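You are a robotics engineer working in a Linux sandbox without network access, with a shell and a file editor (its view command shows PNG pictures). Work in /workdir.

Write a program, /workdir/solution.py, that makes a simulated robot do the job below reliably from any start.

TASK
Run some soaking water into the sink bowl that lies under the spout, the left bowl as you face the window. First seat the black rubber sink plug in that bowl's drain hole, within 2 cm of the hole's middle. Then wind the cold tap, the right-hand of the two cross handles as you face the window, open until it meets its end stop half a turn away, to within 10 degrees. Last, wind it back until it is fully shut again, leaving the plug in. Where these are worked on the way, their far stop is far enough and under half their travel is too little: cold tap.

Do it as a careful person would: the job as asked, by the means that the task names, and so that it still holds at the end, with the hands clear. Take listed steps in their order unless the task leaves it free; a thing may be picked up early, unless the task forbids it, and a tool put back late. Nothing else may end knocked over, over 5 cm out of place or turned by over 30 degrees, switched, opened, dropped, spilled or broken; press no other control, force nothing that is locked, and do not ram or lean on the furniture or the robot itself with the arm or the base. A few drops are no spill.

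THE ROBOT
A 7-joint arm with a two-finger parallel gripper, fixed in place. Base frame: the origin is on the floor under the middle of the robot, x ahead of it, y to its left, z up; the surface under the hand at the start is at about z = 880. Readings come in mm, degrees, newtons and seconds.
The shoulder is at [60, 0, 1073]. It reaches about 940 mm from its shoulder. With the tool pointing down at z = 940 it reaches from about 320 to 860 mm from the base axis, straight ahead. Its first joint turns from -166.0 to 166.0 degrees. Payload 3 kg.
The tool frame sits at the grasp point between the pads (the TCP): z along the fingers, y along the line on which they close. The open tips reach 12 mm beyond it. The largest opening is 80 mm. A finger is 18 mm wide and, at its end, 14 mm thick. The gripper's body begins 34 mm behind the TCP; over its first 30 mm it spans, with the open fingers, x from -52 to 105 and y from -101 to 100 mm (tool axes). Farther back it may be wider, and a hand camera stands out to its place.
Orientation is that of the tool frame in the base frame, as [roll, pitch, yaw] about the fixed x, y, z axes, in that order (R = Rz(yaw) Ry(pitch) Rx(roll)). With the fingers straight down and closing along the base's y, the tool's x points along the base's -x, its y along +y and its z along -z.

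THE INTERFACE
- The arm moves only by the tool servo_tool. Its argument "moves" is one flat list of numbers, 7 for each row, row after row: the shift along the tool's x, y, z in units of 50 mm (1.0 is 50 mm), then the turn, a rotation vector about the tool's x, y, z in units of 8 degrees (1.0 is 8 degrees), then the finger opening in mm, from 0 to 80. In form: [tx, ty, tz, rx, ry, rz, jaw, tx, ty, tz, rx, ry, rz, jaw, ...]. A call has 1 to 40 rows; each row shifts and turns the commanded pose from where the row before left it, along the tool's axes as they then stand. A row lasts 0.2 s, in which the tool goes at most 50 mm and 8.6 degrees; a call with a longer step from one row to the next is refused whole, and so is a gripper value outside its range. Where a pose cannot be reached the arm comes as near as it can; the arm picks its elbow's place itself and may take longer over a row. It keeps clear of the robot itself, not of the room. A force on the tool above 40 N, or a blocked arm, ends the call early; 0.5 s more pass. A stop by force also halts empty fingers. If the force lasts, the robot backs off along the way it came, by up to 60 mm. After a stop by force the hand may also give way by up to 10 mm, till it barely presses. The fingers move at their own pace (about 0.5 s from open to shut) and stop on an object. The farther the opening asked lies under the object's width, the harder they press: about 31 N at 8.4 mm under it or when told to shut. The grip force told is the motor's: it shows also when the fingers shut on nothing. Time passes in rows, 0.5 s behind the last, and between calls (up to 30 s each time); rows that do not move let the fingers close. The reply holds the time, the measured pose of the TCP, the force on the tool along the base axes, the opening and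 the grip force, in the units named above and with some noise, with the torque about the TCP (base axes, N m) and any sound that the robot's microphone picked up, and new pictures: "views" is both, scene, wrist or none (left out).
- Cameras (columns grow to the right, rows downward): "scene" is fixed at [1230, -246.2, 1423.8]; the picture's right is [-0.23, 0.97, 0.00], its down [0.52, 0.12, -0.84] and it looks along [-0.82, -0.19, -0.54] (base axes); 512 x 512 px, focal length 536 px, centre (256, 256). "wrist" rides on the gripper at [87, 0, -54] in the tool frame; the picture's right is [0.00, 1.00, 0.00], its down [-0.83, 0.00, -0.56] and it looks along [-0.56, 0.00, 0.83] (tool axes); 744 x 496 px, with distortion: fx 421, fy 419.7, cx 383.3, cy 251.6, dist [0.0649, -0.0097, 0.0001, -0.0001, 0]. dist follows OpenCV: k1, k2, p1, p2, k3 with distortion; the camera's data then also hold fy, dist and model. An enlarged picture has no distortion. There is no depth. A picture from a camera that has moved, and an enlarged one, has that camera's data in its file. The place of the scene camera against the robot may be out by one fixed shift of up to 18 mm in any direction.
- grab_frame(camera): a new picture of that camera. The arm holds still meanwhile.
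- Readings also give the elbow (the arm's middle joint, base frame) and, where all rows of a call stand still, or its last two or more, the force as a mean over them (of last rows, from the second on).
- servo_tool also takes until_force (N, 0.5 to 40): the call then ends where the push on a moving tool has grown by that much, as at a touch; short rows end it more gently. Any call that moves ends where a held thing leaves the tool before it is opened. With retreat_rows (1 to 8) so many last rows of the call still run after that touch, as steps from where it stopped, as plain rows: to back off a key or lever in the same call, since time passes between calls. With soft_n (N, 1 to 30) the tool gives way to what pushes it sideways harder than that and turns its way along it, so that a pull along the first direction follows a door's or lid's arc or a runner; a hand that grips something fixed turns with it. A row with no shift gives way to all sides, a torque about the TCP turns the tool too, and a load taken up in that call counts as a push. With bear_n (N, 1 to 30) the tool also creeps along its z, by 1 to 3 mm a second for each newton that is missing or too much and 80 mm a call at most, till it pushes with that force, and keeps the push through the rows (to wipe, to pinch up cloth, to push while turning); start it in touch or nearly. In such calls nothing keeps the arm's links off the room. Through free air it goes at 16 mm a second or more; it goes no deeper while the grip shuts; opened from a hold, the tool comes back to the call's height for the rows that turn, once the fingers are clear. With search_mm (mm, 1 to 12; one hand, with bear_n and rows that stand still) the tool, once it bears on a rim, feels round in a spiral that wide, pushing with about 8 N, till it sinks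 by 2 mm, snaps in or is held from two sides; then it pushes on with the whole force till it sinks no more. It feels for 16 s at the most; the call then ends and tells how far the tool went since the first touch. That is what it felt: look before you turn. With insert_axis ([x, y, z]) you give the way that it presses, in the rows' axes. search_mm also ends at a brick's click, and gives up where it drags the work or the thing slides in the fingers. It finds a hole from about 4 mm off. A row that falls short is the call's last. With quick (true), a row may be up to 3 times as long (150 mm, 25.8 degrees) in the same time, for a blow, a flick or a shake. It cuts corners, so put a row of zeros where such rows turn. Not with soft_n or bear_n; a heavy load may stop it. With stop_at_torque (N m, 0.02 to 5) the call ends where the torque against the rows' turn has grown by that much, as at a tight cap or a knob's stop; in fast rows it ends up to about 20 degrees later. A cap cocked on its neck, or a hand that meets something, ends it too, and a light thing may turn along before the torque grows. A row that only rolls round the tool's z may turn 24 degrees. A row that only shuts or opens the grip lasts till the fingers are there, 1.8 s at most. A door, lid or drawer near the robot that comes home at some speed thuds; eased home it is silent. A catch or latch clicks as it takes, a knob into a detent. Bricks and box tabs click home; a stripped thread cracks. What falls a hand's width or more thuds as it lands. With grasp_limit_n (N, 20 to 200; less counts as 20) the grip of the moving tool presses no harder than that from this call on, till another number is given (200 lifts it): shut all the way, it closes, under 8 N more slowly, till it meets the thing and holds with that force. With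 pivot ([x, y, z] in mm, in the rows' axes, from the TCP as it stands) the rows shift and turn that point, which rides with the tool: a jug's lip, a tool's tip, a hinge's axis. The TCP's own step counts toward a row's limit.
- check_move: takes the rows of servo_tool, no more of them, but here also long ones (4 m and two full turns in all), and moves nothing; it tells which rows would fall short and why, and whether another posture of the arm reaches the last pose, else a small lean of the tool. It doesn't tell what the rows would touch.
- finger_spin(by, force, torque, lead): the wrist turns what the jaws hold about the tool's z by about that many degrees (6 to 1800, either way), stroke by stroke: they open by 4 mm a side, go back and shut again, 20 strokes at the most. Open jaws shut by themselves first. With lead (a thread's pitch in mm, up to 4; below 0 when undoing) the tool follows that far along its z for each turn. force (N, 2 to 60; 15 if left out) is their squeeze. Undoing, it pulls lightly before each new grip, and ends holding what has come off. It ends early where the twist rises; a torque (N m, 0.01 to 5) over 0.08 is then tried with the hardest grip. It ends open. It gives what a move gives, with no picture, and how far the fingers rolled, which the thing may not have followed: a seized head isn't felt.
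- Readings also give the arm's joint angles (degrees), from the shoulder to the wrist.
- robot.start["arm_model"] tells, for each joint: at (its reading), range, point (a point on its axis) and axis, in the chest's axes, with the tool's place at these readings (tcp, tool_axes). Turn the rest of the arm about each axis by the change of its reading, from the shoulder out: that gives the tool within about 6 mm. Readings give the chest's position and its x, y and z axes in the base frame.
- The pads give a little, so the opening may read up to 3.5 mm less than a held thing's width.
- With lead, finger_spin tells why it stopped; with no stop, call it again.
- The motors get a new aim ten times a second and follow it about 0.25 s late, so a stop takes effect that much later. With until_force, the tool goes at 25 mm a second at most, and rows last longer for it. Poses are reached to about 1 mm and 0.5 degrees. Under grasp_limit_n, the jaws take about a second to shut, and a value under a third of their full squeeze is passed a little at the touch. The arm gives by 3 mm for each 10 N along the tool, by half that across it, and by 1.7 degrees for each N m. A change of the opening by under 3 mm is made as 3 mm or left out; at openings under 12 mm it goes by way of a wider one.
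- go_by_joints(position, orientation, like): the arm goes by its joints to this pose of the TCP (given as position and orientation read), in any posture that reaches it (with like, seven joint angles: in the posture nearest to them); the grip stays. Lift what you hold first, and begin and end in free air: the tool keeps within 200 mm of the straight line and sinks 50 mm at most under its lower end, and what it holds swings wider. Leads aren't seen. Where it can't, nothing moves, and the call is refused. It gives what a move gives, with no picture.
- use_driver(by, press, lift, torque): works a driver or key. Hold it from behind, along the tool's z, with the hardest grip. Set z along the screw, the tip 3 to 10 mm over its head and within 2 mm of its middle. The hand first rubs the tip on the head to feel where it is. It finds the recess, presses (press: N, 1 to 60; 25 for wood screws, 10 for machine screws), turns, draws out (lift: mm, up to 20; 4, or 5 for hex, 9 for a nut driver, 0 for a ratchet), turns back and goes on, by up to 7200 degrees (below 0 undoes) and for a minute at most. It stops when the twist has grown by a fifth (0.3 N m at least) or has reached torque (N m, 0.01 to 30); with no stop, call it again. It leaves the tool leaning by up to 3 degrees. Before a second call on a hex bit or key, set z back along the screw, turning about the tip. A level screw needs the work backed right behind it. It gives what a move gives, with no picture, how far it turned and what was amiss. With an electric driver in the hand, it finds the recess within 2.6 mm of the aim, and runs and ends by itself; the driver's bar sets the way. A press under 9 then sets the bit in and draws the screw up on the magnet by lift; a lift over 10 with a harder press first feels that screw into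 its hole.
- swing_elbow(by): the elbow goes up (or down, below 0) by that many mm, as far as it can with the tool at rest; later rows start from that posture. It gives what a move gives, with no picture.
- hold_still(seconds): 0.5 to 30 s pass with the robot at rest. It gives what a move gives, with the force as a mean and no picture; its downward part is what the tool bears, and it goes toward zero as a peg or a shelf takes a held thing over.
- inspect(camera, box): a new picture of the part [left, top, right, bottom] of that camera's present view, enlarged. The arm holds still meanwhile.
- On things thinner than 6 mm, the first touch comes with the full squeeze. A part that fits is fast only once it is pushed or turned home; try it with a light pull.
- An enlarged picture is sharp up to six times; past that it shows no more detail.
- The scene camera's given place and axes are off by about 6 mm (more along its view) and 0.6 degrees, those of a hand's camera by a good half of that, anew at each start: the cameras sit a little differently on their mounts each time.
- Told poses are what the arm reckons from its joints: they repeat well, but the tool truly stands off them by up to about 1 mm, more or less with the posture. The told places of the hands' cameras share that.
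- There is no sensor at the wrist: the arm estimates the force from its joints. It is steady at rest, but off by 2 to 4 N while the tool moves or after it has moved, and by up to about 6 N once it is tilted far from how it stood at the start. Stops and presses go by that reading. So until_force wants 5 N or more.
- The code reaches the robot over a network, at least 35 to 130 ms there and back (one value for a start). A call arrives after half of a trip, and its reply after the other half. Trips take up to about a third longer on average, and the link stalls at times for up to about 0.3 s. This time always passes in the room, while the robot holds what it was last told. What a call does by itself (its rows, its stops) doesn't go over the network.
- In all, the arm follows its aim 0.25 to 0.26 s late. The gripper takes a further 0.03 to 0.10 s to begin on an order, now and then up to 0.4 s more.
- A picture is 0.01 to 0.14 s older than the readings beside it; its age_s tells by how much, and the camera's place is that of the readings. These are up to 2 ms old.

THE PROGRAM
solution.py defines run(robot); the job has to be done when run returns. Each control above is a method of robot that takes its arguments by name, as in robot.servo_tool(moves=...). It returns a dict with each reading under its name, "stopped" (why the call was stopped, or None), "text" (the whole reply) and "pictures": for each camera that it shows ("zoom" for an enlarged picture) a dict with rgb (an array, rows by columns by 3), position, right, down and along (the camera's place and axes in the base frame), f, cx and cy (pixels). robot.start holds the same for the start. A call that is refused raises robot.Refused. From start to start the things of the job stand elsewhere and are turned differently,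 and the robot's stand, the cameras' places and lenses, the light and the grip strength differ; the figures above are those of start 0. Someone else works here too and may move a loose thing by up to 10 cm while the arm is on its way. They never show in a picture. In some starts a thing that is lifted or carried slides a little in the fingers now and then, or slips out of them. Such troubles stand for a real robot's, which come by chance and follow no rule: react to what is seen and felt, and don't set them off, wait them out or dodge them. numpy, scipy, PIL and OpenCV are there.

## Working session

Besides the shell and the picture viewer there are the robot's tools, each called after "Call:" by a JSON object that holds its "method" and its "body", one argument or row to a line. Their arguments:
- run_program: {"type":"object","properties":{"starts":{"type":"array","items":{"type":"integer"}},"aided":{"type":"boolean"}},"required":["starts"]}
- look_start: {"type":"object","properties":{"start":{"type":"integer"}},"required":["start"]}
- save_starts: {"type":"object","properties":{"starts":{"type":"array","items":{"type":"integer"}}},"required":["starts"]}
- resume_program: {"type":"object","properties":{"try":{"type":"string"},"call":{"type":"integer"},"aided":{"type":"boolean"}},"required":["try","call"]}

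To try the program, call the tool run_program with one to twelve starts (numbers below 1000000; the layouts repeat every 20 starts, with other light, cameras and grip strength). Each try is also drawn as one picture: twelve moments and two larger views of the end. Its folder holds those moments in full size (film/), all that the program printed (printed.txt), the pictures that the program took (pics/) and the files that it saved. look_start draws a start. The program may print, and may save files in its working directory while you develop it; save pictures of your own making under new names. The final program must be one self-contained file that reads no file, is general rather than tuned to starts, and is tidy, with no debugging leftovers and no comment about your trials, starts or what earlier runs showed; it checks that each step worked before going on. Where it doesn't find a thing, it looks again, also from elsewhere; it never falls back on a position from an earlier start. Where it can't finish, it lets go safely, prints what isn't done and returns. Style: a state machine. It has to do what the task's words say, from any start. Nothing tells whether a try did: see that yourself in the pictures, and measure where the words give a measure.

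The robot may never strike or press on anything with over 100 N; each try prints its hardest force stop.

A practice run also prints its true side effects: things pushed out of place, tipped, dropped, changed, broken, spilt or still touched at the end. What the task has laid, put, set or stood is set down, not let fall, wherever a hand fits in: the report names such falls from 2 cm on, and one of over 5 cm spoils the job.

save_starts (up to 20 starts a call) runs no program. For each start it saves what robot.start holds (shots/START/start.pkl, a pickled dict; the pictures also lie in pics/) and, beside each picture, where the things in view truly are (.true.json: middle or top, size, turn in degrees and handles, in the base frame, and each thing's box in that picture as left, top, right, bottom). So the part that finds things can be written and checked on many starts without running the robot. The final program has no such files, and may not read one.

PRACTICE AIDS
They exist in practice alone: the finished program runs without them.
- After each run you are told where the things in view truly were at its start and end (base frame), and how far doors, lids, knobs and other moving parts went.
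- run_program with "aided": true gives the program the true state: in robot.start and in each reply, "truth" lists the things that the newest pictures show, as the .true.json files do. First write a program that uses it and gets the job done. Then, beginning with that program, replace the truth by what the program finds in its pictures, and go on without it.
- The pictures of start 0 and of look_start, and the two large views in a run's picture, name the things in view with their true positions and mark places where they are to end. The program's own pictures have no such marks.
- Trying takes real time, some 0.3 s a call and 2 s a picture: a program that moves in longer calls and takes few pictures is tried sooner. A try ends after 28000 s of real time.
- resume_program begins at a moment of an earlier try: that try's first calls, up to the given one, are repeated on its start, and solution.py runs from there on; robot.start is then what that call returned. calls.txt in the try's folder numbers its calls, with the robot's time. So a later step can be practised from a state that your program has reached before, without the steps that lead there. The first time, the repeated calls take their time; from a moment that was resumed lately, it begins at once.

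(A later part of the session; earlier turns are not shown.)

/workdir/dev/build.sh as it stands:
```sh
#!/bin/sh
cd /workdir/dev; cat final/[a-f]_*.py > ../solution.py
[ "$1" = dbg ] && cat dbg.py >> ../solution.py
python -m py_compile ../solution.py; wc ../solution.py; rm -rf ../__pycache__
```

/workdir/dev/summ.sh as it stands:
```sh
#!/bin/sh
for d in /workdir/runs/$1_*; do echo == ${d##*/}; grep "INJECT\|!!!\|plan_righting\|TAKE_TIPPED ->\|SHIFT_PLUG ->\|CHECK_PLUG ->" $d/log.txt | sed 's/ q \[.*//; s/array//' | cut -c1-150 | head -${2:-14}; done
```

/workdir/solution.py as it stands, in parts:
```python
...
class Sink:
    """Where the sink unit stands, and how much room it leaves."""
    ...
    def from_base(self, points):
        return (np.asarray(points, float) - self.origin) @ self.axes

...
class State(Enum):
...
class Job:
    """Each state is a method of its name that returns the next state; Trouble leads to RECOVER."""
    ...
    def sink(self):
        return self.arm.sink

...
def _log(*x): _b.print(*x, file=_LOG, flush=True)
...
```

```bash
/workdir/dev/summ.sh 019
```

```text
== 019_start60
INJECT drop [-107.5   78.5  964.9] [(([-128.9,  263.3,  761. ]), 134)]
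TAKE_TIPPED -> RIGHT_PLUG t 146.4 [-124.1  263.2  802.3] w 27.5
    plan_righting 20.001355222397454 27.5
TAKE_TIPPED -> RIGHT_PLUG t 194.0 [-353.3   45.7  937.3] w 36.5
    plan_righting 45.00260193026834 36.5
CHECK_PLUG -> FIND_TAP t 244.7 [  0.   -0.7 821.6] w 44.8
== 019_start62
INJECT drop [-87.6 143.2 964.8] [(([-60., 213., 761.]), 134)]
TAKE_TIPPED -> RIGHT_PLUG t 102.7 [-54.7 216.  802.1] w 33.7
    plan_righting 50.003320125040744 33.7
TAKE_TIPPED -> RIGHT_PLUG t 137.3 [-361.8   40.3  936.3] w 37.3
    plan_righting 65.00467158347834 37.3
CHECK_PLUG -> FIND_TAP t 193.9 [ -0.3  -0.4 820.6] w 44.9
== 019_start66
INJECT drop [-108.7   71.6  964.8] [(([ 35.6, 223.8, 760. ]), 0)]
INJECT drop [-78.1 128.3 965.1] [(([-72.8, 314.5, 761. ]), 134)]
TAKE_TIPPED -> FIND_PLUG t 173.1 [-58.3 279.8 825.2] w 79.6
!!! STOP 225.6 [-71.6 311.7 764.4] 29.0 stopped in row 3: the held thing left the tool; the commanded pose is now the measured one
TAKE_TIPPED -> RIGHT_PLUG t 227.0 [-71.5 311.6 801.8] w 25.6
    plan_righting 20.001473227855016 25.6
TAKE_TIPPED -> RIGHT_PLUG t 261.8 [-384.6   50.7  936.5] w 34.9
    plan_righting 60.004419683565025 34.9
CHECK_PLUG -> FIND_TAP t 313.6 [ -0.4  -0.  821.1] w 45.1
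== 019_start67
INJECT drop [-68.6  87.6 964.8] [(([ 18.3, 164.7, 761. ]), 134)]
TAKE_TIPPED -> RIGHT_PLUG t 104.6 [ 19.5 168.4 800.8] w 35.7
    plan_righting 65.00467180254873 35.7
CHECK_PLUG -> FIND_TAP t 161.7 [  0.3   0.2 820.6] w 44.8
== 019_start69
INJECT drop [-84.5 105.8 965.4] [(([-45.1, 300.7, 761. ]), 134)]
TAKE_TIPPED -> RIGHT_PLUG t 106.4 [-40.8 296.  802.1] w 25.2
    plan_righting 20.001445245481136 25.2
TAKE_TIPPED -> RIGHT_PLUG t 154.6 [-379.6   65.6  936.5] w 36.0
    plan_righting 60.00430979934625 36.0
CHECK_PLUG -> FIND_TAP t 211.4 [  0.1  -0.2 820.7] w 44.4
== 019_start72
INJECT drop [-64.5  85.7 964.9] [(([ 81.2, -30.7, 761. ]), 134)]
```

```bash
cd /workdir/runs; sed -n '/INJECT/,$p' 019_start66/log.txt | grep -v "trace_disc\|spot_hole\|spot_plug\|spot_tipped\|grip 80\|via" | sed 's/ q \[.*//; s/ T \[[^]]*\]//' | cut -c1-130 | awk '!(/TRUE/ && $0==p){print} {p=$0}'
```

```text
INJECT drop [-108.7   71.6  964.8] [(array([ 35.6, 223.8, 760. ]), 0)]
RECOVER -> FIND_PLUG t 51.6 [-108.7   71.6  964.8] w 0.0
    TRUE plug [761. 335. 760.] [ 35.6 223.8 760. ] 0 [ 0.  0. 10.]
FIND_PLUG -> HOVER t 89.7 [-75.3 131.8 994.7] w 79.6
    plan_grasp [  0.    0.  -57.3] [ 23.  67.   5.  56.  -5.  57. -13.]
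    TRUE plug [761. 335. 760.] [ 35.6 223.8 760. ] 0 [ 0.  0. 10.]
HOVER -> GRASP t 98.7 [ 35.5 225.1 842.6] w 79.6
    grip 45 None [ 35.3 224.9 843.1] F [0.1, 0.5, 0.3] w 44.5 0.0
    TRUE plug [761. 335. 760.] [ 35.6 223.8 760. ] 0 [ 0.  0. 10.]
    feel  False [ 36.5 225.1 773.1] F [0.9, -1.3, 1.9] w 44.5 0.1
    grip 0 None [ 36.5 225.  773.1] F [0.5, -0.9, 1.3] w 12.2 36.6
GRASP -> CARRY t 106.1 [ 36.5 224.8 809.6] w 12.2
    grip 60 None [-78.1 128.3 965.1] F [-2.7, -1.5, -0.6] w 59.8 0.1
    grip 0 None [-78.1 128.3 965.1] F [-2.7, -1.7, -0.6] w 0.0 24.8
INJECT drop [-78.1 128.3 965.1] [(array([-72.8, 314.5, 761. ]), 134)]
RECOVER -> FIND_PLUG t 120.6 [-78.1 128.3 965.1] w 0.0
    TRUE plug [652. 425. 761.] [-72.8 314.5 761. ] 134 [-5.  6. -7.]
FIND_PLUG -> TAKE_TIPPED t 160.1 [-75.5 131.1 994.4] w 79.6
    plan_grasp [-11.5  26.3 -49.6] [  5.  63.  33.  81.   1.  41. -93.]
    feel  True [-69.4 308.2 773.5] F [-1.0, -0.7, 4.1] w 79.4 0.0
TAKE_TIPPED -> FIND_PLUG t 173.1 [-58.3 279.8 825.2] w 79.6
    TRUE plug [652. 425. 761.] [-72.8 314.5 761. ] 134 [-5.  6. -7.]
FIND_PLUG -> TAKE_TIPPED t 213.0 [-75.2 130.9 995.5] w 79.6
    plan_grasp [ -4.9  23.7 -51.9] [  7.  60.  31.  86.  -3.  33. -77.]
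    feel  False [-71.  311.2 765.5] F [-3.0, -2.2, 2.0] w 79.4 0.1
!!! STOP 225.6 [-71.6 311.7 764.4] 29.0 stopped in row 3: the held thing left the tool; the commanded pose is now the measured one
    grip 0 None [-71.6 311.7 764.4] F [-1.6, -0.5, 0.1] w 29.0 34.0
TAKE_TIPPED -> RIGHT_PLUG t 227.0 [-71.5 311.6 801.8] w 25.6
    plan_righting 20.001473227855016 25.6
    TRUE plug [381. 145. 944.] [-345.8   36.4  944. ] 121 [-9.  2. -5.]
    feel  False [-339.9   40.8  908.6] F [-1.3, 0.6, 0.5] w 25.6 35.8
    grip 45 None [-340.    40.8  908.7] F [-1.5, -0.1, 1.5] w 44.7 0.0
    TRUE plug [345. 159. 896.] [-381.7   50.7  896. ] 134 [ 6. -3. -7.]
RIGHT_PLUG -> FIND_PLUG t 238.3 [-340.3   40.6  953. ] w 44.7
    TRUE plug [345. 159. 896.] [-381.7   50.7  896. ] 134 [ 6. -3. -7.]
FIND_PLUG -> TAKE_TIPPED t 243.5 [-420.8 -125.2 1340.3] w 79.8
    plan_grasp [ -8.6   5.  -56.4] [   9.  -18.   20.  165.   23.   39. -141.]
    feel  False [-384.1   51.3  900.1] F [1.2, -1.0, 0.1] w 79.8 0.1
    grip 0 None [-384.    51.2  900.3] F [1.3, -1.0, 0.4] w 35.1 35.2
TAKE_TIPPED -> RIGHT_PLUG t 261.8 [-384.6   50.7  936.5] w 34.9
    plan_righting 60.004419683565025 34.9
    TRUE plug [390. 145. 944.] [-336.8   36.4  944. ] 75 [ 6. -7.  2.]
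    feel  False [-339.9   40.3  908.7] F [-0.1, -1.3, 1.7] w 34.6 34.7
    grip 70 None [-339.9   40.3  908.7] F [-0.3, -1.3, 2.0] w 69.7 0.1
    TRUE plug [369. 162. 895.] [-357.6   53.5  895. ] 0 [ 0.  0. 10.]
RIGHT_PLUG -> FIND_PLUG t 272.1 [-340.    40.6  953.7] w 69.7
    TRUE plug [369. 162. 895.] [-357.6   53.5  895. ] 0 [ 0.  0. 10.]
FIND_PLUG -> HOVER t 276.6 [-420.1 -125.  1340.4] w 79.8
    plan_grasp [  0.    0.  -57.3] [ 30. -16.  -3. 165.  -1.  32.  91.]
    TRUE plug [369. 162. 895.] [-357.6   53.5  895. ] 0 [ 0.  0. 10.]
HOVER -> GRASP t 289.0 [-356.6   52.6  977.3] w 79.8
    grip 45 None [-356.5   52.6  977.5] F [0.9, 0.3, 0.6] w 44.7 0.1
    TRUE plug [369. 162. 895.] [-357.6   53.5  895. ] 0 [ 0.  0. 10.]
    feel  False [-357.1   53.6  907.3] F [0.9, -0.4, -0.1] w 44.7 0.0
    grip 0 None [-357.3   53.6  907.4] F [0.9, -0.5, 0.1] w 12.2 36.0
GRASP -> CARRY t 296.4 [-357.3   53.5  944.7] w 12.2
    TRUE plug [652. 162. 932.] [-74.6  51.5 932. ] 0 [ 0.  0. 10.]
CARRY -> SEAT t 300.6 [-74.3  50.4 945.2] w 12.2
    TRUE plug [726. 112. 838.] [ -0.4   0.3 838. ] 0 [ 0.  0. 10.]
    feel  True [ -0.2  -0.8 765.6] F [0.4, -0.6, 0.4] w 12.2 35.7
    feel  True [  0.1  -0.7 765.5] F [0.4, -0.5, -0.4] w 12.2 36.3
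    grip 45 None [  0.2  -0.6 764.6] F [-0.2, 0.4, 0.1] w 45.1 0.0
SEAT -> CHECK_PLUG t 313.6 [ -0.4  -0.  821.1] w 45.1
    TRUE plug [726. 112. 753.] [ -0.5  -0.5 753. ] 0 [ 0.  0. 10.]
CHECK_PLUG -> FIND_TAP t 313.6 [ -0.4  -0.  821.1] w 45.1
```

```bash
cd /workdir/dev; cat > inj_seat.py <<'E'

_seat, _hole = Job.seat, Job.see_hole
def _inj(self):
    if getattr(self, 'injected', False): return _seat(self)
    self.injected = True
    rng = np.random.default_rng(int(self.robot.start['pictures']['wrist']['rgb'].sum()) % 1000)
    a, r = rng.uniform(0, 6.28), rng.choice([4, 7, 11, 16])
    true = self.sink
    self.arm.sink = Sink(*(true.origin[:2] + r * np.array([np.cos(a), np.sin(a)])), true.yaw)
    Job.see_hole = lambda s, h: True
    _log('INJECT seat off', true.from_base(self.sink.origin))
    try: return _seat(self)
    finally: self.arm.sink = true; Job.see_hole = _hole
Job.seat = _inj
Job.find_tap = lambda self: State.END
_loc = Job.locate_sink
def _blind(self):
    if not getattr(self, 'blinded', False):
        self.blinded = True
        keep = self.robot.start['pictures']['wrist']['rgb'].sum()
        start = self.robot.start
        class P:
            def __init__(s, r): s.r = r; s.start = dict(start, pictures={k: dict(p, rgb=p['rgb'] * 0 + 100) for k, p in start['pictures'].items()})
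            def __getattr__(s, n): return getattr(s.r, n)
        real, self.robot = self.robot, P(self.robot)
        try: return _loc(self)
        finally: self.robot = real
    return _loc(self)
Job.locate_sink = _blind
E
./build.sh dbg; cat inj_seat.py >> ../solution.py
```

```text
 1251  7305 58579 ../solution.py
```

Call:
{"method": "run_program", "body": {
  "starts": [61,63,64,65,68,70,71,73],
  "aided": true
}}

```text
start 61: the program ran to its end; ended at 188 s after 103 calls; force stops 0; side effects: none; picture: runs/020_start61/film.png
truly, at the start (base frame, mm): sink plug middle [218.0, -344.0, 895.0], turned 167.0 degrees; left bowl plug hole top [212.0, -726.0, 738.0], turned -180.0 degrees; cold tap middle [-18.0, -826.0, 1049.0], turned to 0.0 degrees (shut 0.0, open 180.0); swivel spout middle [147.0, -828.0, 1215.0], turned to 0.0 degrees (shut 0.0, open 104.0); hot tap middle [158.0, -826.0, 1036.0], turned to 0.0 degrees (shut 0.0, open 180.0)
truly, at the end (base frame, mm): sink plug middle [213.0, -726.0, 753.0], turned -178.0 degrees; left bowl plug hole top [212.0, -726.0, 738.0], turned -180.0 degrees; cold tap middle [-18.0, -826.0, 1049.0], turned to 0.0 degrees (shut 0.0, open 180.0); hot tap middle [158.0, -826.0, 1036.0], turned to 0.0 degrees (shut 0.0, open 180.0); swivel spout middle [147.0, -828.0, 1215.0], turned to 0.0 degrees (shut 0.0, open 104.0)
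truly, parts that move: cold tap turns from 0 (shut) to 180 (open) degrees: 0 at the start, 0 to 0 on the way, 0 at the end; swivel spout turns from 0 (shut) to 104 (open) degrees: 0 at the start, 0 to 0 on the way, 0 at the end; hot tap turns from 0 (shut) to 180 (open) degrees: 0 at the start, 0 to 0 on the way, 0 at the end
CHECK_PLUG: the plug is not in sight at the drain
Not done: the cold tap was not wound open to its stop.

start 63: the program ran to its end; ended at 91 s after 53 calls; force stops 0; side effects: none; picture: runs/020_start63/film.png
truly, at the start (base frame, mm): sink plug middle [197.0, -402.0, 895.0], turned -11.0 degrees; left bowl plug hole top [699.0, -328.0, 738.0], turned -135.0 degrees; cold tap middle [606.0, -561.0, 1049.0], turned to 0.0 degrees (shut 0.0, open 180.0)
truly, at the end (base frame, mm): sink plug middle [697.0, -328.0, 753.0], turned 41.0 degrees; left bowl plug hole top [699.0, -328.0, 738.0], turned -135.0 degrees; cold tap middle [606.0, -561.0, 1049.0], turned to 0.0 degrees (shut 0.0, open 180.0); hot tap middle [731.0, -437.0, 1036.0], turned to 0.0 degrees (shut 0.0, open 180.0); swivel spout middle [725.0, -446.0, 1215.0], turned to 0.0 degrees (shut 0.0, open 104.0)
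truly, parts that move: cold tap turns from 0 (shut) to 180 (open) degrees: 0 at the start, 0 to 0 on the way, 0 at the end; hot tap turns from 0 (shut) to 180 (open) degrees: 0 at the start, 0 to 0 on the way, 0 at the end; swivel spout turns from 0 (shut) to 104 (open) degrees: 0 at the start, 0 to 0 on the way, 0 at the end
Not done: the cold tap was not wound open to its stop.

start 64: the program ran to its end; ended at 161 s after 105 calls; force stops 0; side effects: none; picture: runs/020_start64/film.png
truly, at the start (base frame, mm): sink plug middle [113.0, -380.0, 895.0], turned -23.0 degrees; left bowl plug hole top [212.0, -726.0, 738.0], turned 180.0 degrees; cold tap middle [-18.0, -826.0, 1049.0], turned to 0.0 degrees (shut 0.0, open 180.0); swivel spout middle [146.0, -828.0, 1215.0], turned to 0.0 degrees (shut 0.0, open 104.0); hot tap middle [158.0, -826.0, 1036.0], turned to 0.0 degrees (shut 0.0, open 180.0)
truly, at the end (base frame, mm): sink plug middle [211.0, -725.0, 753.0], turned -43.0 degrees; left bowl plug hole top [212.0, -726.0, 738.0], turned 180.0 degrees; cold tap middle [-18.0, -826.0, 1049.0], turned to 0.0 degrees (shut 0.0, open 180.0); hot tap middle [158.0, -826.0, 1036.0], turned to 0.0 degrees (shut 0.0, open 180.0); swivel spout middle [146.0, -828.0, 1215.0], turned to 0.0 degrees (shut 0.0, open 104.0)
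truly, parts that move: cold tap turns from 0 (shut) to 180 (open) degrees: 0 at the start, 0 to 0 on the way, 0 at the end; swivel spout turns from 0 (shut) to 104 (open) degrees: 0 at the start, 0 to 0 on the way, 0 at the end; hot tap turns from 0 (shut) to 180 (open) degrees: 0 at the start, 0 to 0 on the way, 0 at the end
Not done: the cold tap was not wound open to its stop.

start 65: the program ran to its end; ended at 128 s after 53 calls; force stops 0; side effects: none; picture: runs/020_start65/film.png
truly, at the start (base frame, mm): sink plug middle [265.0, 181.0, 895.0], turned -30.0 degrees; left bowl plug hole top [726.0, 312.0, 738.0], turned -90.0 degrees; cold tap middle [826.0, 82.0, 1049.0], turned to 0.0 degrees (shut 0.0, open 180.0); swivel spout middle [828.0, 247.0, 1215.0], turned to 0.0 degrees (shut 0.0, open 104.0); hot tap middle [826.0, 258.0, 1036.0], turned to 0.0 degrees (shut 0.0, open 180.0)
truly, at the end (base frame, mm): sink plug middle [248.0, 126.0, 895.0], turned -34.0 degrees; left bowl plug hole top [726.0, 312.0, 738.0], turned -90.0 degrees; cold tap middle [826.0, 82.0, 1049.0], turned to 0.0 degrees (shut 0.0, open 180.0)
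truly, parts that move: cold tap turns from 0 (shut) to 180 (open) degrees: 0 at the start, 0 to 0 on the way, 0 at the end; swivel spout turns from 0 (shut) to 104 (open) degrees: 0 at the start, 0 to 0 on the way, 0 at the end; hot tap turns from 0 (shut) to 180 (open) degrees: 0 at the start, 0 to 0 on the way, 0 at the end
HOVER: a pose is out of reach
HOVER: a pose is out of reach
HOVER: a pose is out of reach
HOVER: a pose is out of reach
HOVER: a pose is out of reach
HOVER: a pose is out of reach
HOVER: a pose is out of reach
HOVER: a pose is out of reach
Not done: the plug is not seated; the cold tap was not wound open to its stop.

start 68: the program ran to its end; ended at 103 s after 58 calls; force stops 0; side effects: none; picture: runs/020_start68/film.png
truly, at the start (base frame, mm): sink plug middle [290.0, -98.0, 895.0], turned 103.0 degrees; left bowl plug hole top [776.0, 62.0, 738.0], turned -90.0 degrees; cold tap middle [875.0, -168.0, 1049.0], turned to 0.0 degrees (shut 0.0, open 180.0)
truly, at the end (base frame, mm): sink plug middle [777.0, 63.0, 753.0], turned 56.0 degrees; left bowl plug hole top [776.0, 62.0, 738.0], turned -90.0 degrees; cold tap middle [875.0, -168.0, 1049.0], turned to 0.0 degrees (shut 0.0, open 180.0); hot tap middle [876.0, 8.0, 1036.0], turned to 0.0 degrees (shut 0.0, open 180.0); swivel spout middle [878.0, -3.0, 1215.0], turned to 0.0 degrees (shut 0.0, open 104.0)
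truly, parts that move: cold tap turns from 0 (shut) to 180 (open) degrees: 0 at the start, 0 to 0 on the way, 0 at the end; hot tap turns from 0 (shut) to 180 (open) degrees: 0 at the start, 0 to 0 on the way, 0 at the end; swivel spout turns from 0 (shut) to 104 (open) degrees: 0 at the start, 0 to 0 on the way, 0 at the end
Not done: the cold tap was not wound open to its stop.

start 70: the program ran to its end; ended at 71 s after 45 calls; force stops 0; side effects: none; picture: runs/020_start70/film.png
truly, at the start (base frame, mm): sink plug middle [566.0, -120.0, 895.0], turned 0.0 degrees; left bowl plug hole top [699.0, -399.0, 738.0], turned -135.0 degrees; cold tap middle [606.0, -632.0, 1049.0], turned to 0.0 degrees (shut 0.0, open 180.0); swivel spout middle [725.0, -517.0, 1215.0], turned to 0.0 degrees (shut 0.0, open 104.0)
truly, at the end (base frame, mm): sink plug middle [566.0, -120.0, 895.0], turned 0.0 degrees; left bowl plug hole top [699.0, -399.0, 738.0], turned -135.0 degrees; cold tap middle [606.0, -632.0, 1049.0], turned to 0.0 degrees (shut 0.0, open 180.0)
truly, parts that move: cold tap turns from 0 (shut) to 180 (open) degrees: 0 at the start, 0 to 0 on the way, 0 at the end; swivel spout turns from 0 (shut) to 104 (open) degrees: 0 at the start, 0 to 0 on the way, 0 at the end
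FIND_PLUG: the arm cannot reach a place to look from
FIND_PLUG: the arm cannot reach a place to look from
FIND_PLUG: the arm cannot reach a place to look from
FIND_PLUG: the arm cannot reach a place to look from
FIND_PLUG: the arm cannot reach a place to look from
FIND_PLUG: the arm cannot reach a place to look from
FIND_PLUG: the arm cannot reach a place to look from
FIND_PLUG: the arm cannot reach a place to look from
Not done: the plug is not seated; the cold tap was not wound open to its stop.

start 71: the program ran to its end; ended at 849 s after 344 calls; force stops 0; side effects: none; picture: runs/020_start71/film.png
truly, at the start (base frame, mm): sink plug middle [305.0, -123.0, 895.0], turned -70.0 degrees; left bowl plug hole top [726.0, 112.0, 738.0], turned -90.0 degrees; cold tap middle [825.0, -118.0, 1049.0], turned to 0.0 degrees (shut 0.0, open 180.0)
truly, at the end (base frame, mm): sink plug middle [723.0, 100.0, 758.0], turned -128.0 degrees; left bowl plug hole top [726.0, 112.0, 738.0], turned -90.0 degrees; cold tap middle [825.0, -118.0, 1049.0], turned to 0.0 degrees (shut 0.0, open 180.0); hot tap middle [826.0, 58.0, 1036.0], turned to 0.0 degrees (shut 0.0, open 180.0); swivel spout middle [828.0, 47.0, 1215.0], turned to 0.0 degrees (shut 0.0, open 104.0)
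truly, parts that move: cold tap turns from 0 (shut) to 180 (open) degrees: 0 at the start, 0 to 0 on the way, 0 at the end; hot tap turns from 0 (shut) to 180 (open) degrees: 0 at the start, 0 to 0 on the way, 0 at the end; swivel spout turns from 0 (shut) to 104 (open) degrees: 0 at the start, 0 to 0 on the way, 0 at the end
HOVER: too many attempts
HOVER: too many attempts
FIND_PLUG: too many attempts
FIND_PLUG: too many attempts
FIND_PLUG: too many attempts
FIND_PLUG: too many attempts
FIND_PLUG: too many attempts
FIND_PLUG: too many attempts
Not done: the plug is not seated; the cold tap was not wound open to its stop.

start 73: the program ran to its end; ended at 157 s after 101 calls; force stops 0; side effects: none; picture: runs/020_start73/film.png
truly, at the start (base frame, mm): sink plug middle [286.0, -397.0, 895.0], turned -111.0 degrees; left bowl plug hole top [262.0, -776.0, 738.0], turned 180.0 degrees; cold tap middle [32.0, -876.0, 1049.0], turned to 0.0 degrees (shut 0.0, open 180.0)
truly, at the end (base frame, mm): sink plug middle [261.0, -778.0, 753.0], turned -143.0 degrees; left bowl plug hole top [262.0, -776.0, 738.0], turned 180.0 degrees; cold tap middle [32.0, -876.0, 1049.0], turned to 0.0 degrees (shut 0.0, open 180.0); hot tap middle [208.0, -876.0, 1036.0], turned to 0.0 degrees (shut 0.0, open 180.0); swivel spout middle [196.0, -878.0, 1215.0], turned to 0.0 degrees (shut 0.0, open 104.0)
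truly, parts that move: cold tap turns from 0 (shut) to 180 (open) degrees: 0 at the start, 0 to 0 on the way, 0 at the end; hot tap turns from 0 (shut) to 180 (open) degrees: 0 at the start, 0 to 0 on the way, 0 at the end; swivel spout turns from 0 (shut) to 104 (open) degrees: 0 at the start, 0 to 0 on the way, 0 at the end
SEAT: the hand fell short of its aim
Not done: the cold tap was not wound open to its stop.
```

```bash
cd /workdir/runs; for d in 020_*; do echo == $d; grep -c spot_sink $d/log.txt; sed -n '/INJECT/,$p' $d/log.txt | grep -B2 "INJECT\|CHECK_PLUG ->\|!!!" | grep -v "^--\|^SEAT" | sed 's/ q \[.*//; s/TRUE plug \[[^]]*\]/TRUE/' | cut -c1-90 | head -12;  sed -n '/INJECT/,/SEAT ->/p' $d/log.txt | grep feel | awk '{printf "%s %s | ", $2, $0~/True/?"":""} END{print ""}'; done
```

```text
== 020_start61
4
INJECT seat off [11.  -0.5  0. ]
    TRUE [ -0.3   1.5 753. ] 0 [ 0.  0. 10.]
    spot_plug 0.68 [ 211.5 -726.3  747. ]
CHECK_PLUG -> FIND_TAP t 187.8 [ -0.4  -0.3 820.4] w 45.2
True  | True  | True  | True  | True  | 
== 020_start63
7
INJECT seat off [10.8  2.3  0. ]
    TRUE [  0.2   0.4 753. ] 0 [ 0.  0. 10.]
    spot_plug 0.6 [ 696.5 -328.1  747. ]
CHECK_PLUG -> FIND_TAP t 91.2 [ 11.2   1.9 821.7] w 44.4
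True  | True  | True  | True  | True  | 
== 020_start64
4
INJECT seat off [-15.9  -1.6   0. ]
    TRUE [-10.1  -1.4 757. ] 16 [ 0. -3. 10.]
    spot_plug 0.4 [ 210.2 -717.1  747. ]
CHECK_PLUG -> HOVER t 72.4 [-14.6  -2.  820.9] w 45.4
    TRUE [ -1.3  -1.3 753. ] 0 [ 0.  0. 10.]
    spot_plug 0.67 [ 213.1 -724.7  747. ]
CHECK_PLUG -> FIND_TAP t 161.1 [  0.    0.2 819.9] w 44.8
True  | True  | True  | True  | False  | 
== 020_start65
6

== 020_start68
6
INJECT seat off [4.  0.4 0. ]
    TRUE [ -0.2   0.4 753. ] 0 [ 0.  0. 10.]
    spot_plug 0.62 [778.   63.4 747. ]
CHECK_PLUG -> FIND_TAP t 103.2 [  3.1   1.  820. ] w 44.9
True  | True  | 
== 020_start70
4

== 020_start71
6
INJECT seat off [-10.2 -12.3   0. ]
    TRUE [ -3.8  -9.  758. ] 16 [0. 3. 9.]
    spot_plug 0.47 [723.7  97.  747. ]
CHECK_PLUG -> HOVER t 91.5 [-10.1 -12.9 821. ] w 44.9
True  | True  | True  | True  | False  | 
== 020_start73
4
INJECT seat off [5.1 9.8 0. ]
    TRUE [  2.7  -0.6 753. ] 0 [ 0.  0. 10.]
    spot_plug 0.57 [ 260.  -776.9  747. ]
CHECK_PLUG -> FIND_TAP t 156.9 [  0.1  -0.8 821.9] w 44.5
False  | False  | True  | True  | True  | True  | False  | 
```

```bash
cd /workdir/dev/final; wc -l *; cat a_consts.py b_geometry.py
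```

```text
   60 a_consts.py
  189 b_geometry.py
  252 c_vision.py
  158 d_motion.py
   86 e_plans.py
  462 f_job.py
 1207 total
"""Seat the plug in the left sink bowl, wind the cold tap open to its stop, and wind it shut again.

Lengths are in mm and angles in degrees. The sink's frame has its origin on the floor under the left
drain, u towards the window, v to the left and z up; the cameras find where that frame lies.
"""
from collections import Counter
from enum import Enum, auto

import cv2
import numpy as np
from scipy.optimize import least_squares
from scipy.spatial.transform import Rotation as Rot

UP = np.array([0.0, 0.0, 1.0])
LEVEL = np.eye(3)

# The shape of the sink unit, in its own frame.
TOP_Z = 880.0
FLOOR_Z = 745.0
HOLE_Z = 740.0
SEAT_Z = 738.0
HOLE_RADIUS = 22.8
COUNTER_U = -535.0
SINK_FRONT_U = -257.0
WALL_U = 222.0
BOWL_MIDDLES = np.array([[-13.0, 131.0], [-13.0, -379.0]])
BOWL_HALF = np.array([174.0, 229.0])
BOWL_CORNER = 95.0
COLD_TAP = np.array([89.0, -230.0, 1049.0])
HOT_TAP = np.array([89.0, -54.0, 1036.0])
SPOUT = np.array([[156, -135, 1050], [152, -130, 1170], [120, -88, 1248], [72, -26, 1272], [42, 13, 1245],
                  [42, 13, 1215]], float)
TAP_TRAVEL = 180.0

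# The plug; heights are over its foot. Tipped over, it lies on its knob and on the rim of its flange.
FOOT_RADIUS = 19.4
FLANGE_RADIUS = 27.0
FLANGE_HEIGHT = 9.0
KNOB_HEIGHT = 26.0
GRASP_HEIGHT = 28.0
TIPPED_ANGLE = 134.0
TIPPED_FLANGE_HEIGHT = 20.0
RIM_GRIP_WIDTH = 32.0

# The hand as balls (x, y, z and radius in the tool frame; the fingers last), and the spread of its camera's mount.
HAND = np.array([[0, 0, -235, 52], [0, 0, -180, 52], [0, 0, -125, 58], [0, -72, -66, 35], [0, -30, -66, 35],
                 [0, 30, -66, 35], [0, 72, -66, 35], [-25, 0, -66, 30], [50, 0, -80, 28], [88, 0, -62, 30],
                 [0, 44, -10, 16], [0, -44, -10, 16]], float)
MOUNT_SPREAD = np.array([3.0, 2.0, 5.0, 0.3, 0.3, 0.3])

# Working distances.
CARRY_Z = 945.0
BOWL_MOUTH_U = -75.0
FREE_SPOT = (-340.0, 40.0)
PLUG_STAND_OFF = 70.0
TAP_STAND_OFF = 100.0


class Trouble(Exception):
    """A step did not work."""


# ---------------------------------------------------------------- geometry

def unit(v):
    return np.asarray(v, float) / np.linalg.norm(v)


def cross(a, b):
    return np.array([a[1] * b[2] - a[2] * b[1], a[2] * b[0] - a[0] * b[2], a[0] * b[1] - a[1] * b[0]])


def turn(axis, degrees):
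    x, y, z = axis
    k = np.array([[0, -z, y], [z, 0, -x], [-y, x, 0]])
    a = np.radians(degrees)
    return np.eye(3) + np.sin(a) * k + (1 - np.cos(a)) * k @ k


def tool_axes(z, x):
    z = unit(z)
    x = unit(x - z * (z @ x))
    return np.column_stack([x, cross(z, x), z])


def hand_down(front, lean):
    """Fingers down and the camera towards front, then leaning by some degrees to the camera's side."""
    return turn(cross(UP, front), lean) @ tool_axes(-UP, front)


def angle_about(axis, a, b):
    return np.degrees(np.arctan2(axis @ cross(a, b), a @ b - (a @ axis) * (b @ axis)))


def wrap(angle, period=360.0):
    return (angle + period / 2) % period - period / 2


def apart(a, b):
    """Distance on the level."""
    return float(np.linalg.norm(a[:2] - b[:2]))


def segment_distance(points, a, b):
    k = np.clip((points - a) @ (b - a) / ((b - a) @ (b - a)), 0, 1)
    return np.linalg.norm(points - a - k[:, None] * (b - a), axis=1)


def box_distance(points, low, high):
    """Distance to a box; negative inside it."""
    out = np.maximum(np.asarray(low) - points, points - np.asarray(high))
    return np.linalg.norm(np.maximum(out, 0), axis=-1) + np.minimum(out.max(axis=-1), 0)


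def hand_balls(position, rotation):
    return np.column_stack([HAND[:, :3] @ rotation.T + position, HAND[:, 3]])


class Sink:
    """Where the sink unit stands, and how much room it leaves."""

    def __init__(self, x, y, yaw):
        self.origin = np.array([x, y, 0.0])
        self.yaw = yaw
        self.axes = turn(UP, yaw)
        self.u, self.v = self.axes[:, 0], self.axes[:, 1]
        self.wall_axes = np.column_stack([-self.v, -UP, self.u])

    def to_base(self, points):
        return np.asarray(points, float) @ self.axes.T + self.origin

    def from_base(self, points):
        return (np.asarray(points, float) - self.origin) @ self.axes

    def inside_rim(self, points):
        """How far points lie inside a bowl's rim, seen from above; negative outside."""
        flat, core = self.from_base(points)[..., :2], BOWL_HALF - BOWL_CORNER
        return BOWL_CORNER - np.min([box_distance(flat, middle - core, middle + core) for middle in BOWL_MIDDLES], axis=0)

    def on_counter(self, points):
        u = self.from_base(points)[..., 0]
        return (u > COUNTER_U) & (u < BOWL_MOUTH_U) & (self.inside_rim(points) < 0)

    def in_bowl(self, points):
        return self.inside_rim(points) > 30

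    def clearance(self, balls, close=False):
        """The least gap between balls and the kitchen. Unless close, the worktop counts as shut and strewn."""
        p, far = self.from_base(balls[:, :3]), 5000
        if close:
            side, above = self.inside_rim(balls[:, :3]) - 15, p[:, 2] - TOP_Z
            top = np.where((side > 0) & (above > 0), np.hypot(side, above), np.maximum(side, above))
            top = np.minimum(top, p[:, 2] - FLOOR_Z)
        else:
            top = box_distance(p, [COUNTER_U, -far, 0], [far, far, TOP_Z + 30])
        gaps = [top, WALL_U - p[:, 0],
                box_distance(p, [-190, -far, 0], [far, -610, 1150]),
                box_distance(p, [-230, 480, 0], [far, far, 1150])]
        gaps += [segment_distance(p, tap + [15, 0, 0], tap + [130, 0, 0]) - 40 for tap in (COLD_TAP, HOT_TAP)]
        gaps += [segment_distance(p, a, b) - 18 for a, b in zip(SPOUT, SPOUT[1:])]
        return (np.min(gaps, axis=0) - balls[:, 3]).min()

    def mouth(self, position):
        """The place over the nearest bowl from which the hand goes down into it, in front of the taps."""
        u, v, _ = self.from_base(position)
        middle = min(BOWL_MIDDLES[:, 1], key=lambda m: abs(m - v))
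        return self.to_base([min(u, BOWL_MOUTH_U), np.clip(v, middle - 80, middle + 80), CARRY_Z])

    def way_down(self, position):
        """The waypoints that lead to a place in a bowl; none for a place in free air."""
        if position[2] > TOP_Z + 15 or self.inside_rim(position) < 0:
            return []
        mouth = self.mouth(position)
        return [mouth, np.append((mouth + position)[:2] / 2, max(position[2], TOP_Z - 30))]


def two_turns(a1, a2, p, q):
    """The pairs of angles about a1 and a2 that together turn p into q."""
    c, n = a1 @ a2, cross(a1, a2)
    k1, k2 = (a1 @ q - c * (a2 @ p)) / (1 - c * c), (a2 @ p - c * (a1 @ q)) / (1 - c * c)
    rest = (p @ p - k1 * k1 - k2 * k2 - 2 * k1 * k2 * c) / (n @ n)
    if rest < 0:
        return []
    between = [k1 * a1 + k2 * a2 + sign * np.sqrt(rest) * n for sign in (1, -1)]
    return [(angle_about(a1, m, q), angle_about(a2, p, m)) for m in between]


class Chain:
    """The arm's kinematics."""

    def __init__(self, start):
        model, chest, origin = start["arm_model"], np.array(start["chest axes"]).T, np.array(start["chest position"])
        self.at = np.array(model["at"])
        self.low, self.high = np.array(model["range"]).T
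        self.point = np.array(model["point"]) @ chest.T + origin
        self.axis = np.array([unit(chest @ a) for a in model["axis"]])
        self.tcp = chest @ model["tcp"] + origin
        self.tool = Rot.from_matrix(chest @ np.array(model["tool_axes"]).T).as_matrix()
        self.shoulder = self.point[1]

    def forward(self, q):
        """The tool's position and rotation, and the joints' points and axes."""
        rot, shift, points, axes = np.eye(3), np.zeros(3), [], []
        for point, axis, angle in zip(self.point, self.axis, q - self.at):
            points.append(rot @ point + shift)
            axes.append(rot @ axis)
            rot = rot @ turn(axis, angle)
            shift = points[-1] - rot @ point
        return rot @ self.tcp + shift, rot @ self.tool, points, axes

    def margin(self, q):
        return np.minimum(q - self.low, self.high - q).min()

    def postures(self, position, rotation, step=8.0):
        """All joint angles that reach a pose, with the last joint sampled in steps."""
        p, a = self.point, self.axis
        wrist, middle = p[4], (self.low + self.high) / 2
        whole = rotation @ self.tool.T
        fore, upper = wrist - p[3], self.shoulder - p[3]
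        straight = angle_about(a[3], fore, upper)
        found = []
        for q7 in np.arange(self.low[6] + step / 2, self.high[6], step):
            back = turn(a[6], self.at[6] - q7)
            rot = whole @ back
            shift = whole @ (p[6] - back @ p[6] - self.tcp) + position
            span = rot @ wrist + shift - self.shoulder
            cosine = (fore @ fore + upper @ upper - span @ span) / (2 * np.linalg.norm(fore) * np.linalg.norm(upper))
            if abs(cosine) > 1:
                continue
            d4 = straight - np.degrees(np.arccos(cosine))
            r4 = turn(a[3], d4)
            for d5, d6 in two_turns(a[4], a[5], rot.T @ (self.shoulder - shift) - wrist, r4.T @ upper - fore):
                r3 = rot @ turn(a[5], -d6) @ turn(a[4], -d5) @ r4.T
                for d1, d2 in two_turns(a[0], a[1], a[2], r3 @ a[2]):
                    d3 = angle_about(a[2], a[1], turn(a[1], -d2) @ turn(a[0], -d1) @ r3 @ a[1])
                    q = wrap(self.at + [d1, d2, d3, d4, d5, d6, q7 - self.at[6]] - middle) + middle
                    if self.margin(q) > 0:
                        found.append(q)
        return found

    def balls(self, q):
        """Balls that cover the arm and the hand."""
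        tcp, rot, p, a = self.forward(q)
        arm = [(*(p[1] + (p[2] - p[1]) * k), 65) for k in (0.4, 0.75)]
        arm += [(*(p[3] + a[3] * k), 62) for k in (-55, 55)]
        arm += [(*(p[4] - a[4] * k), 62) for k in (300, 220)]
        arm += [(*(p[4] - a[4] * k + a[5] * 72), 55) for k in (150, 75, 0)]
        arm += [(*p[4], 55)]
        return np.vstack([arm, hand_balls(tcp, rot)])
```

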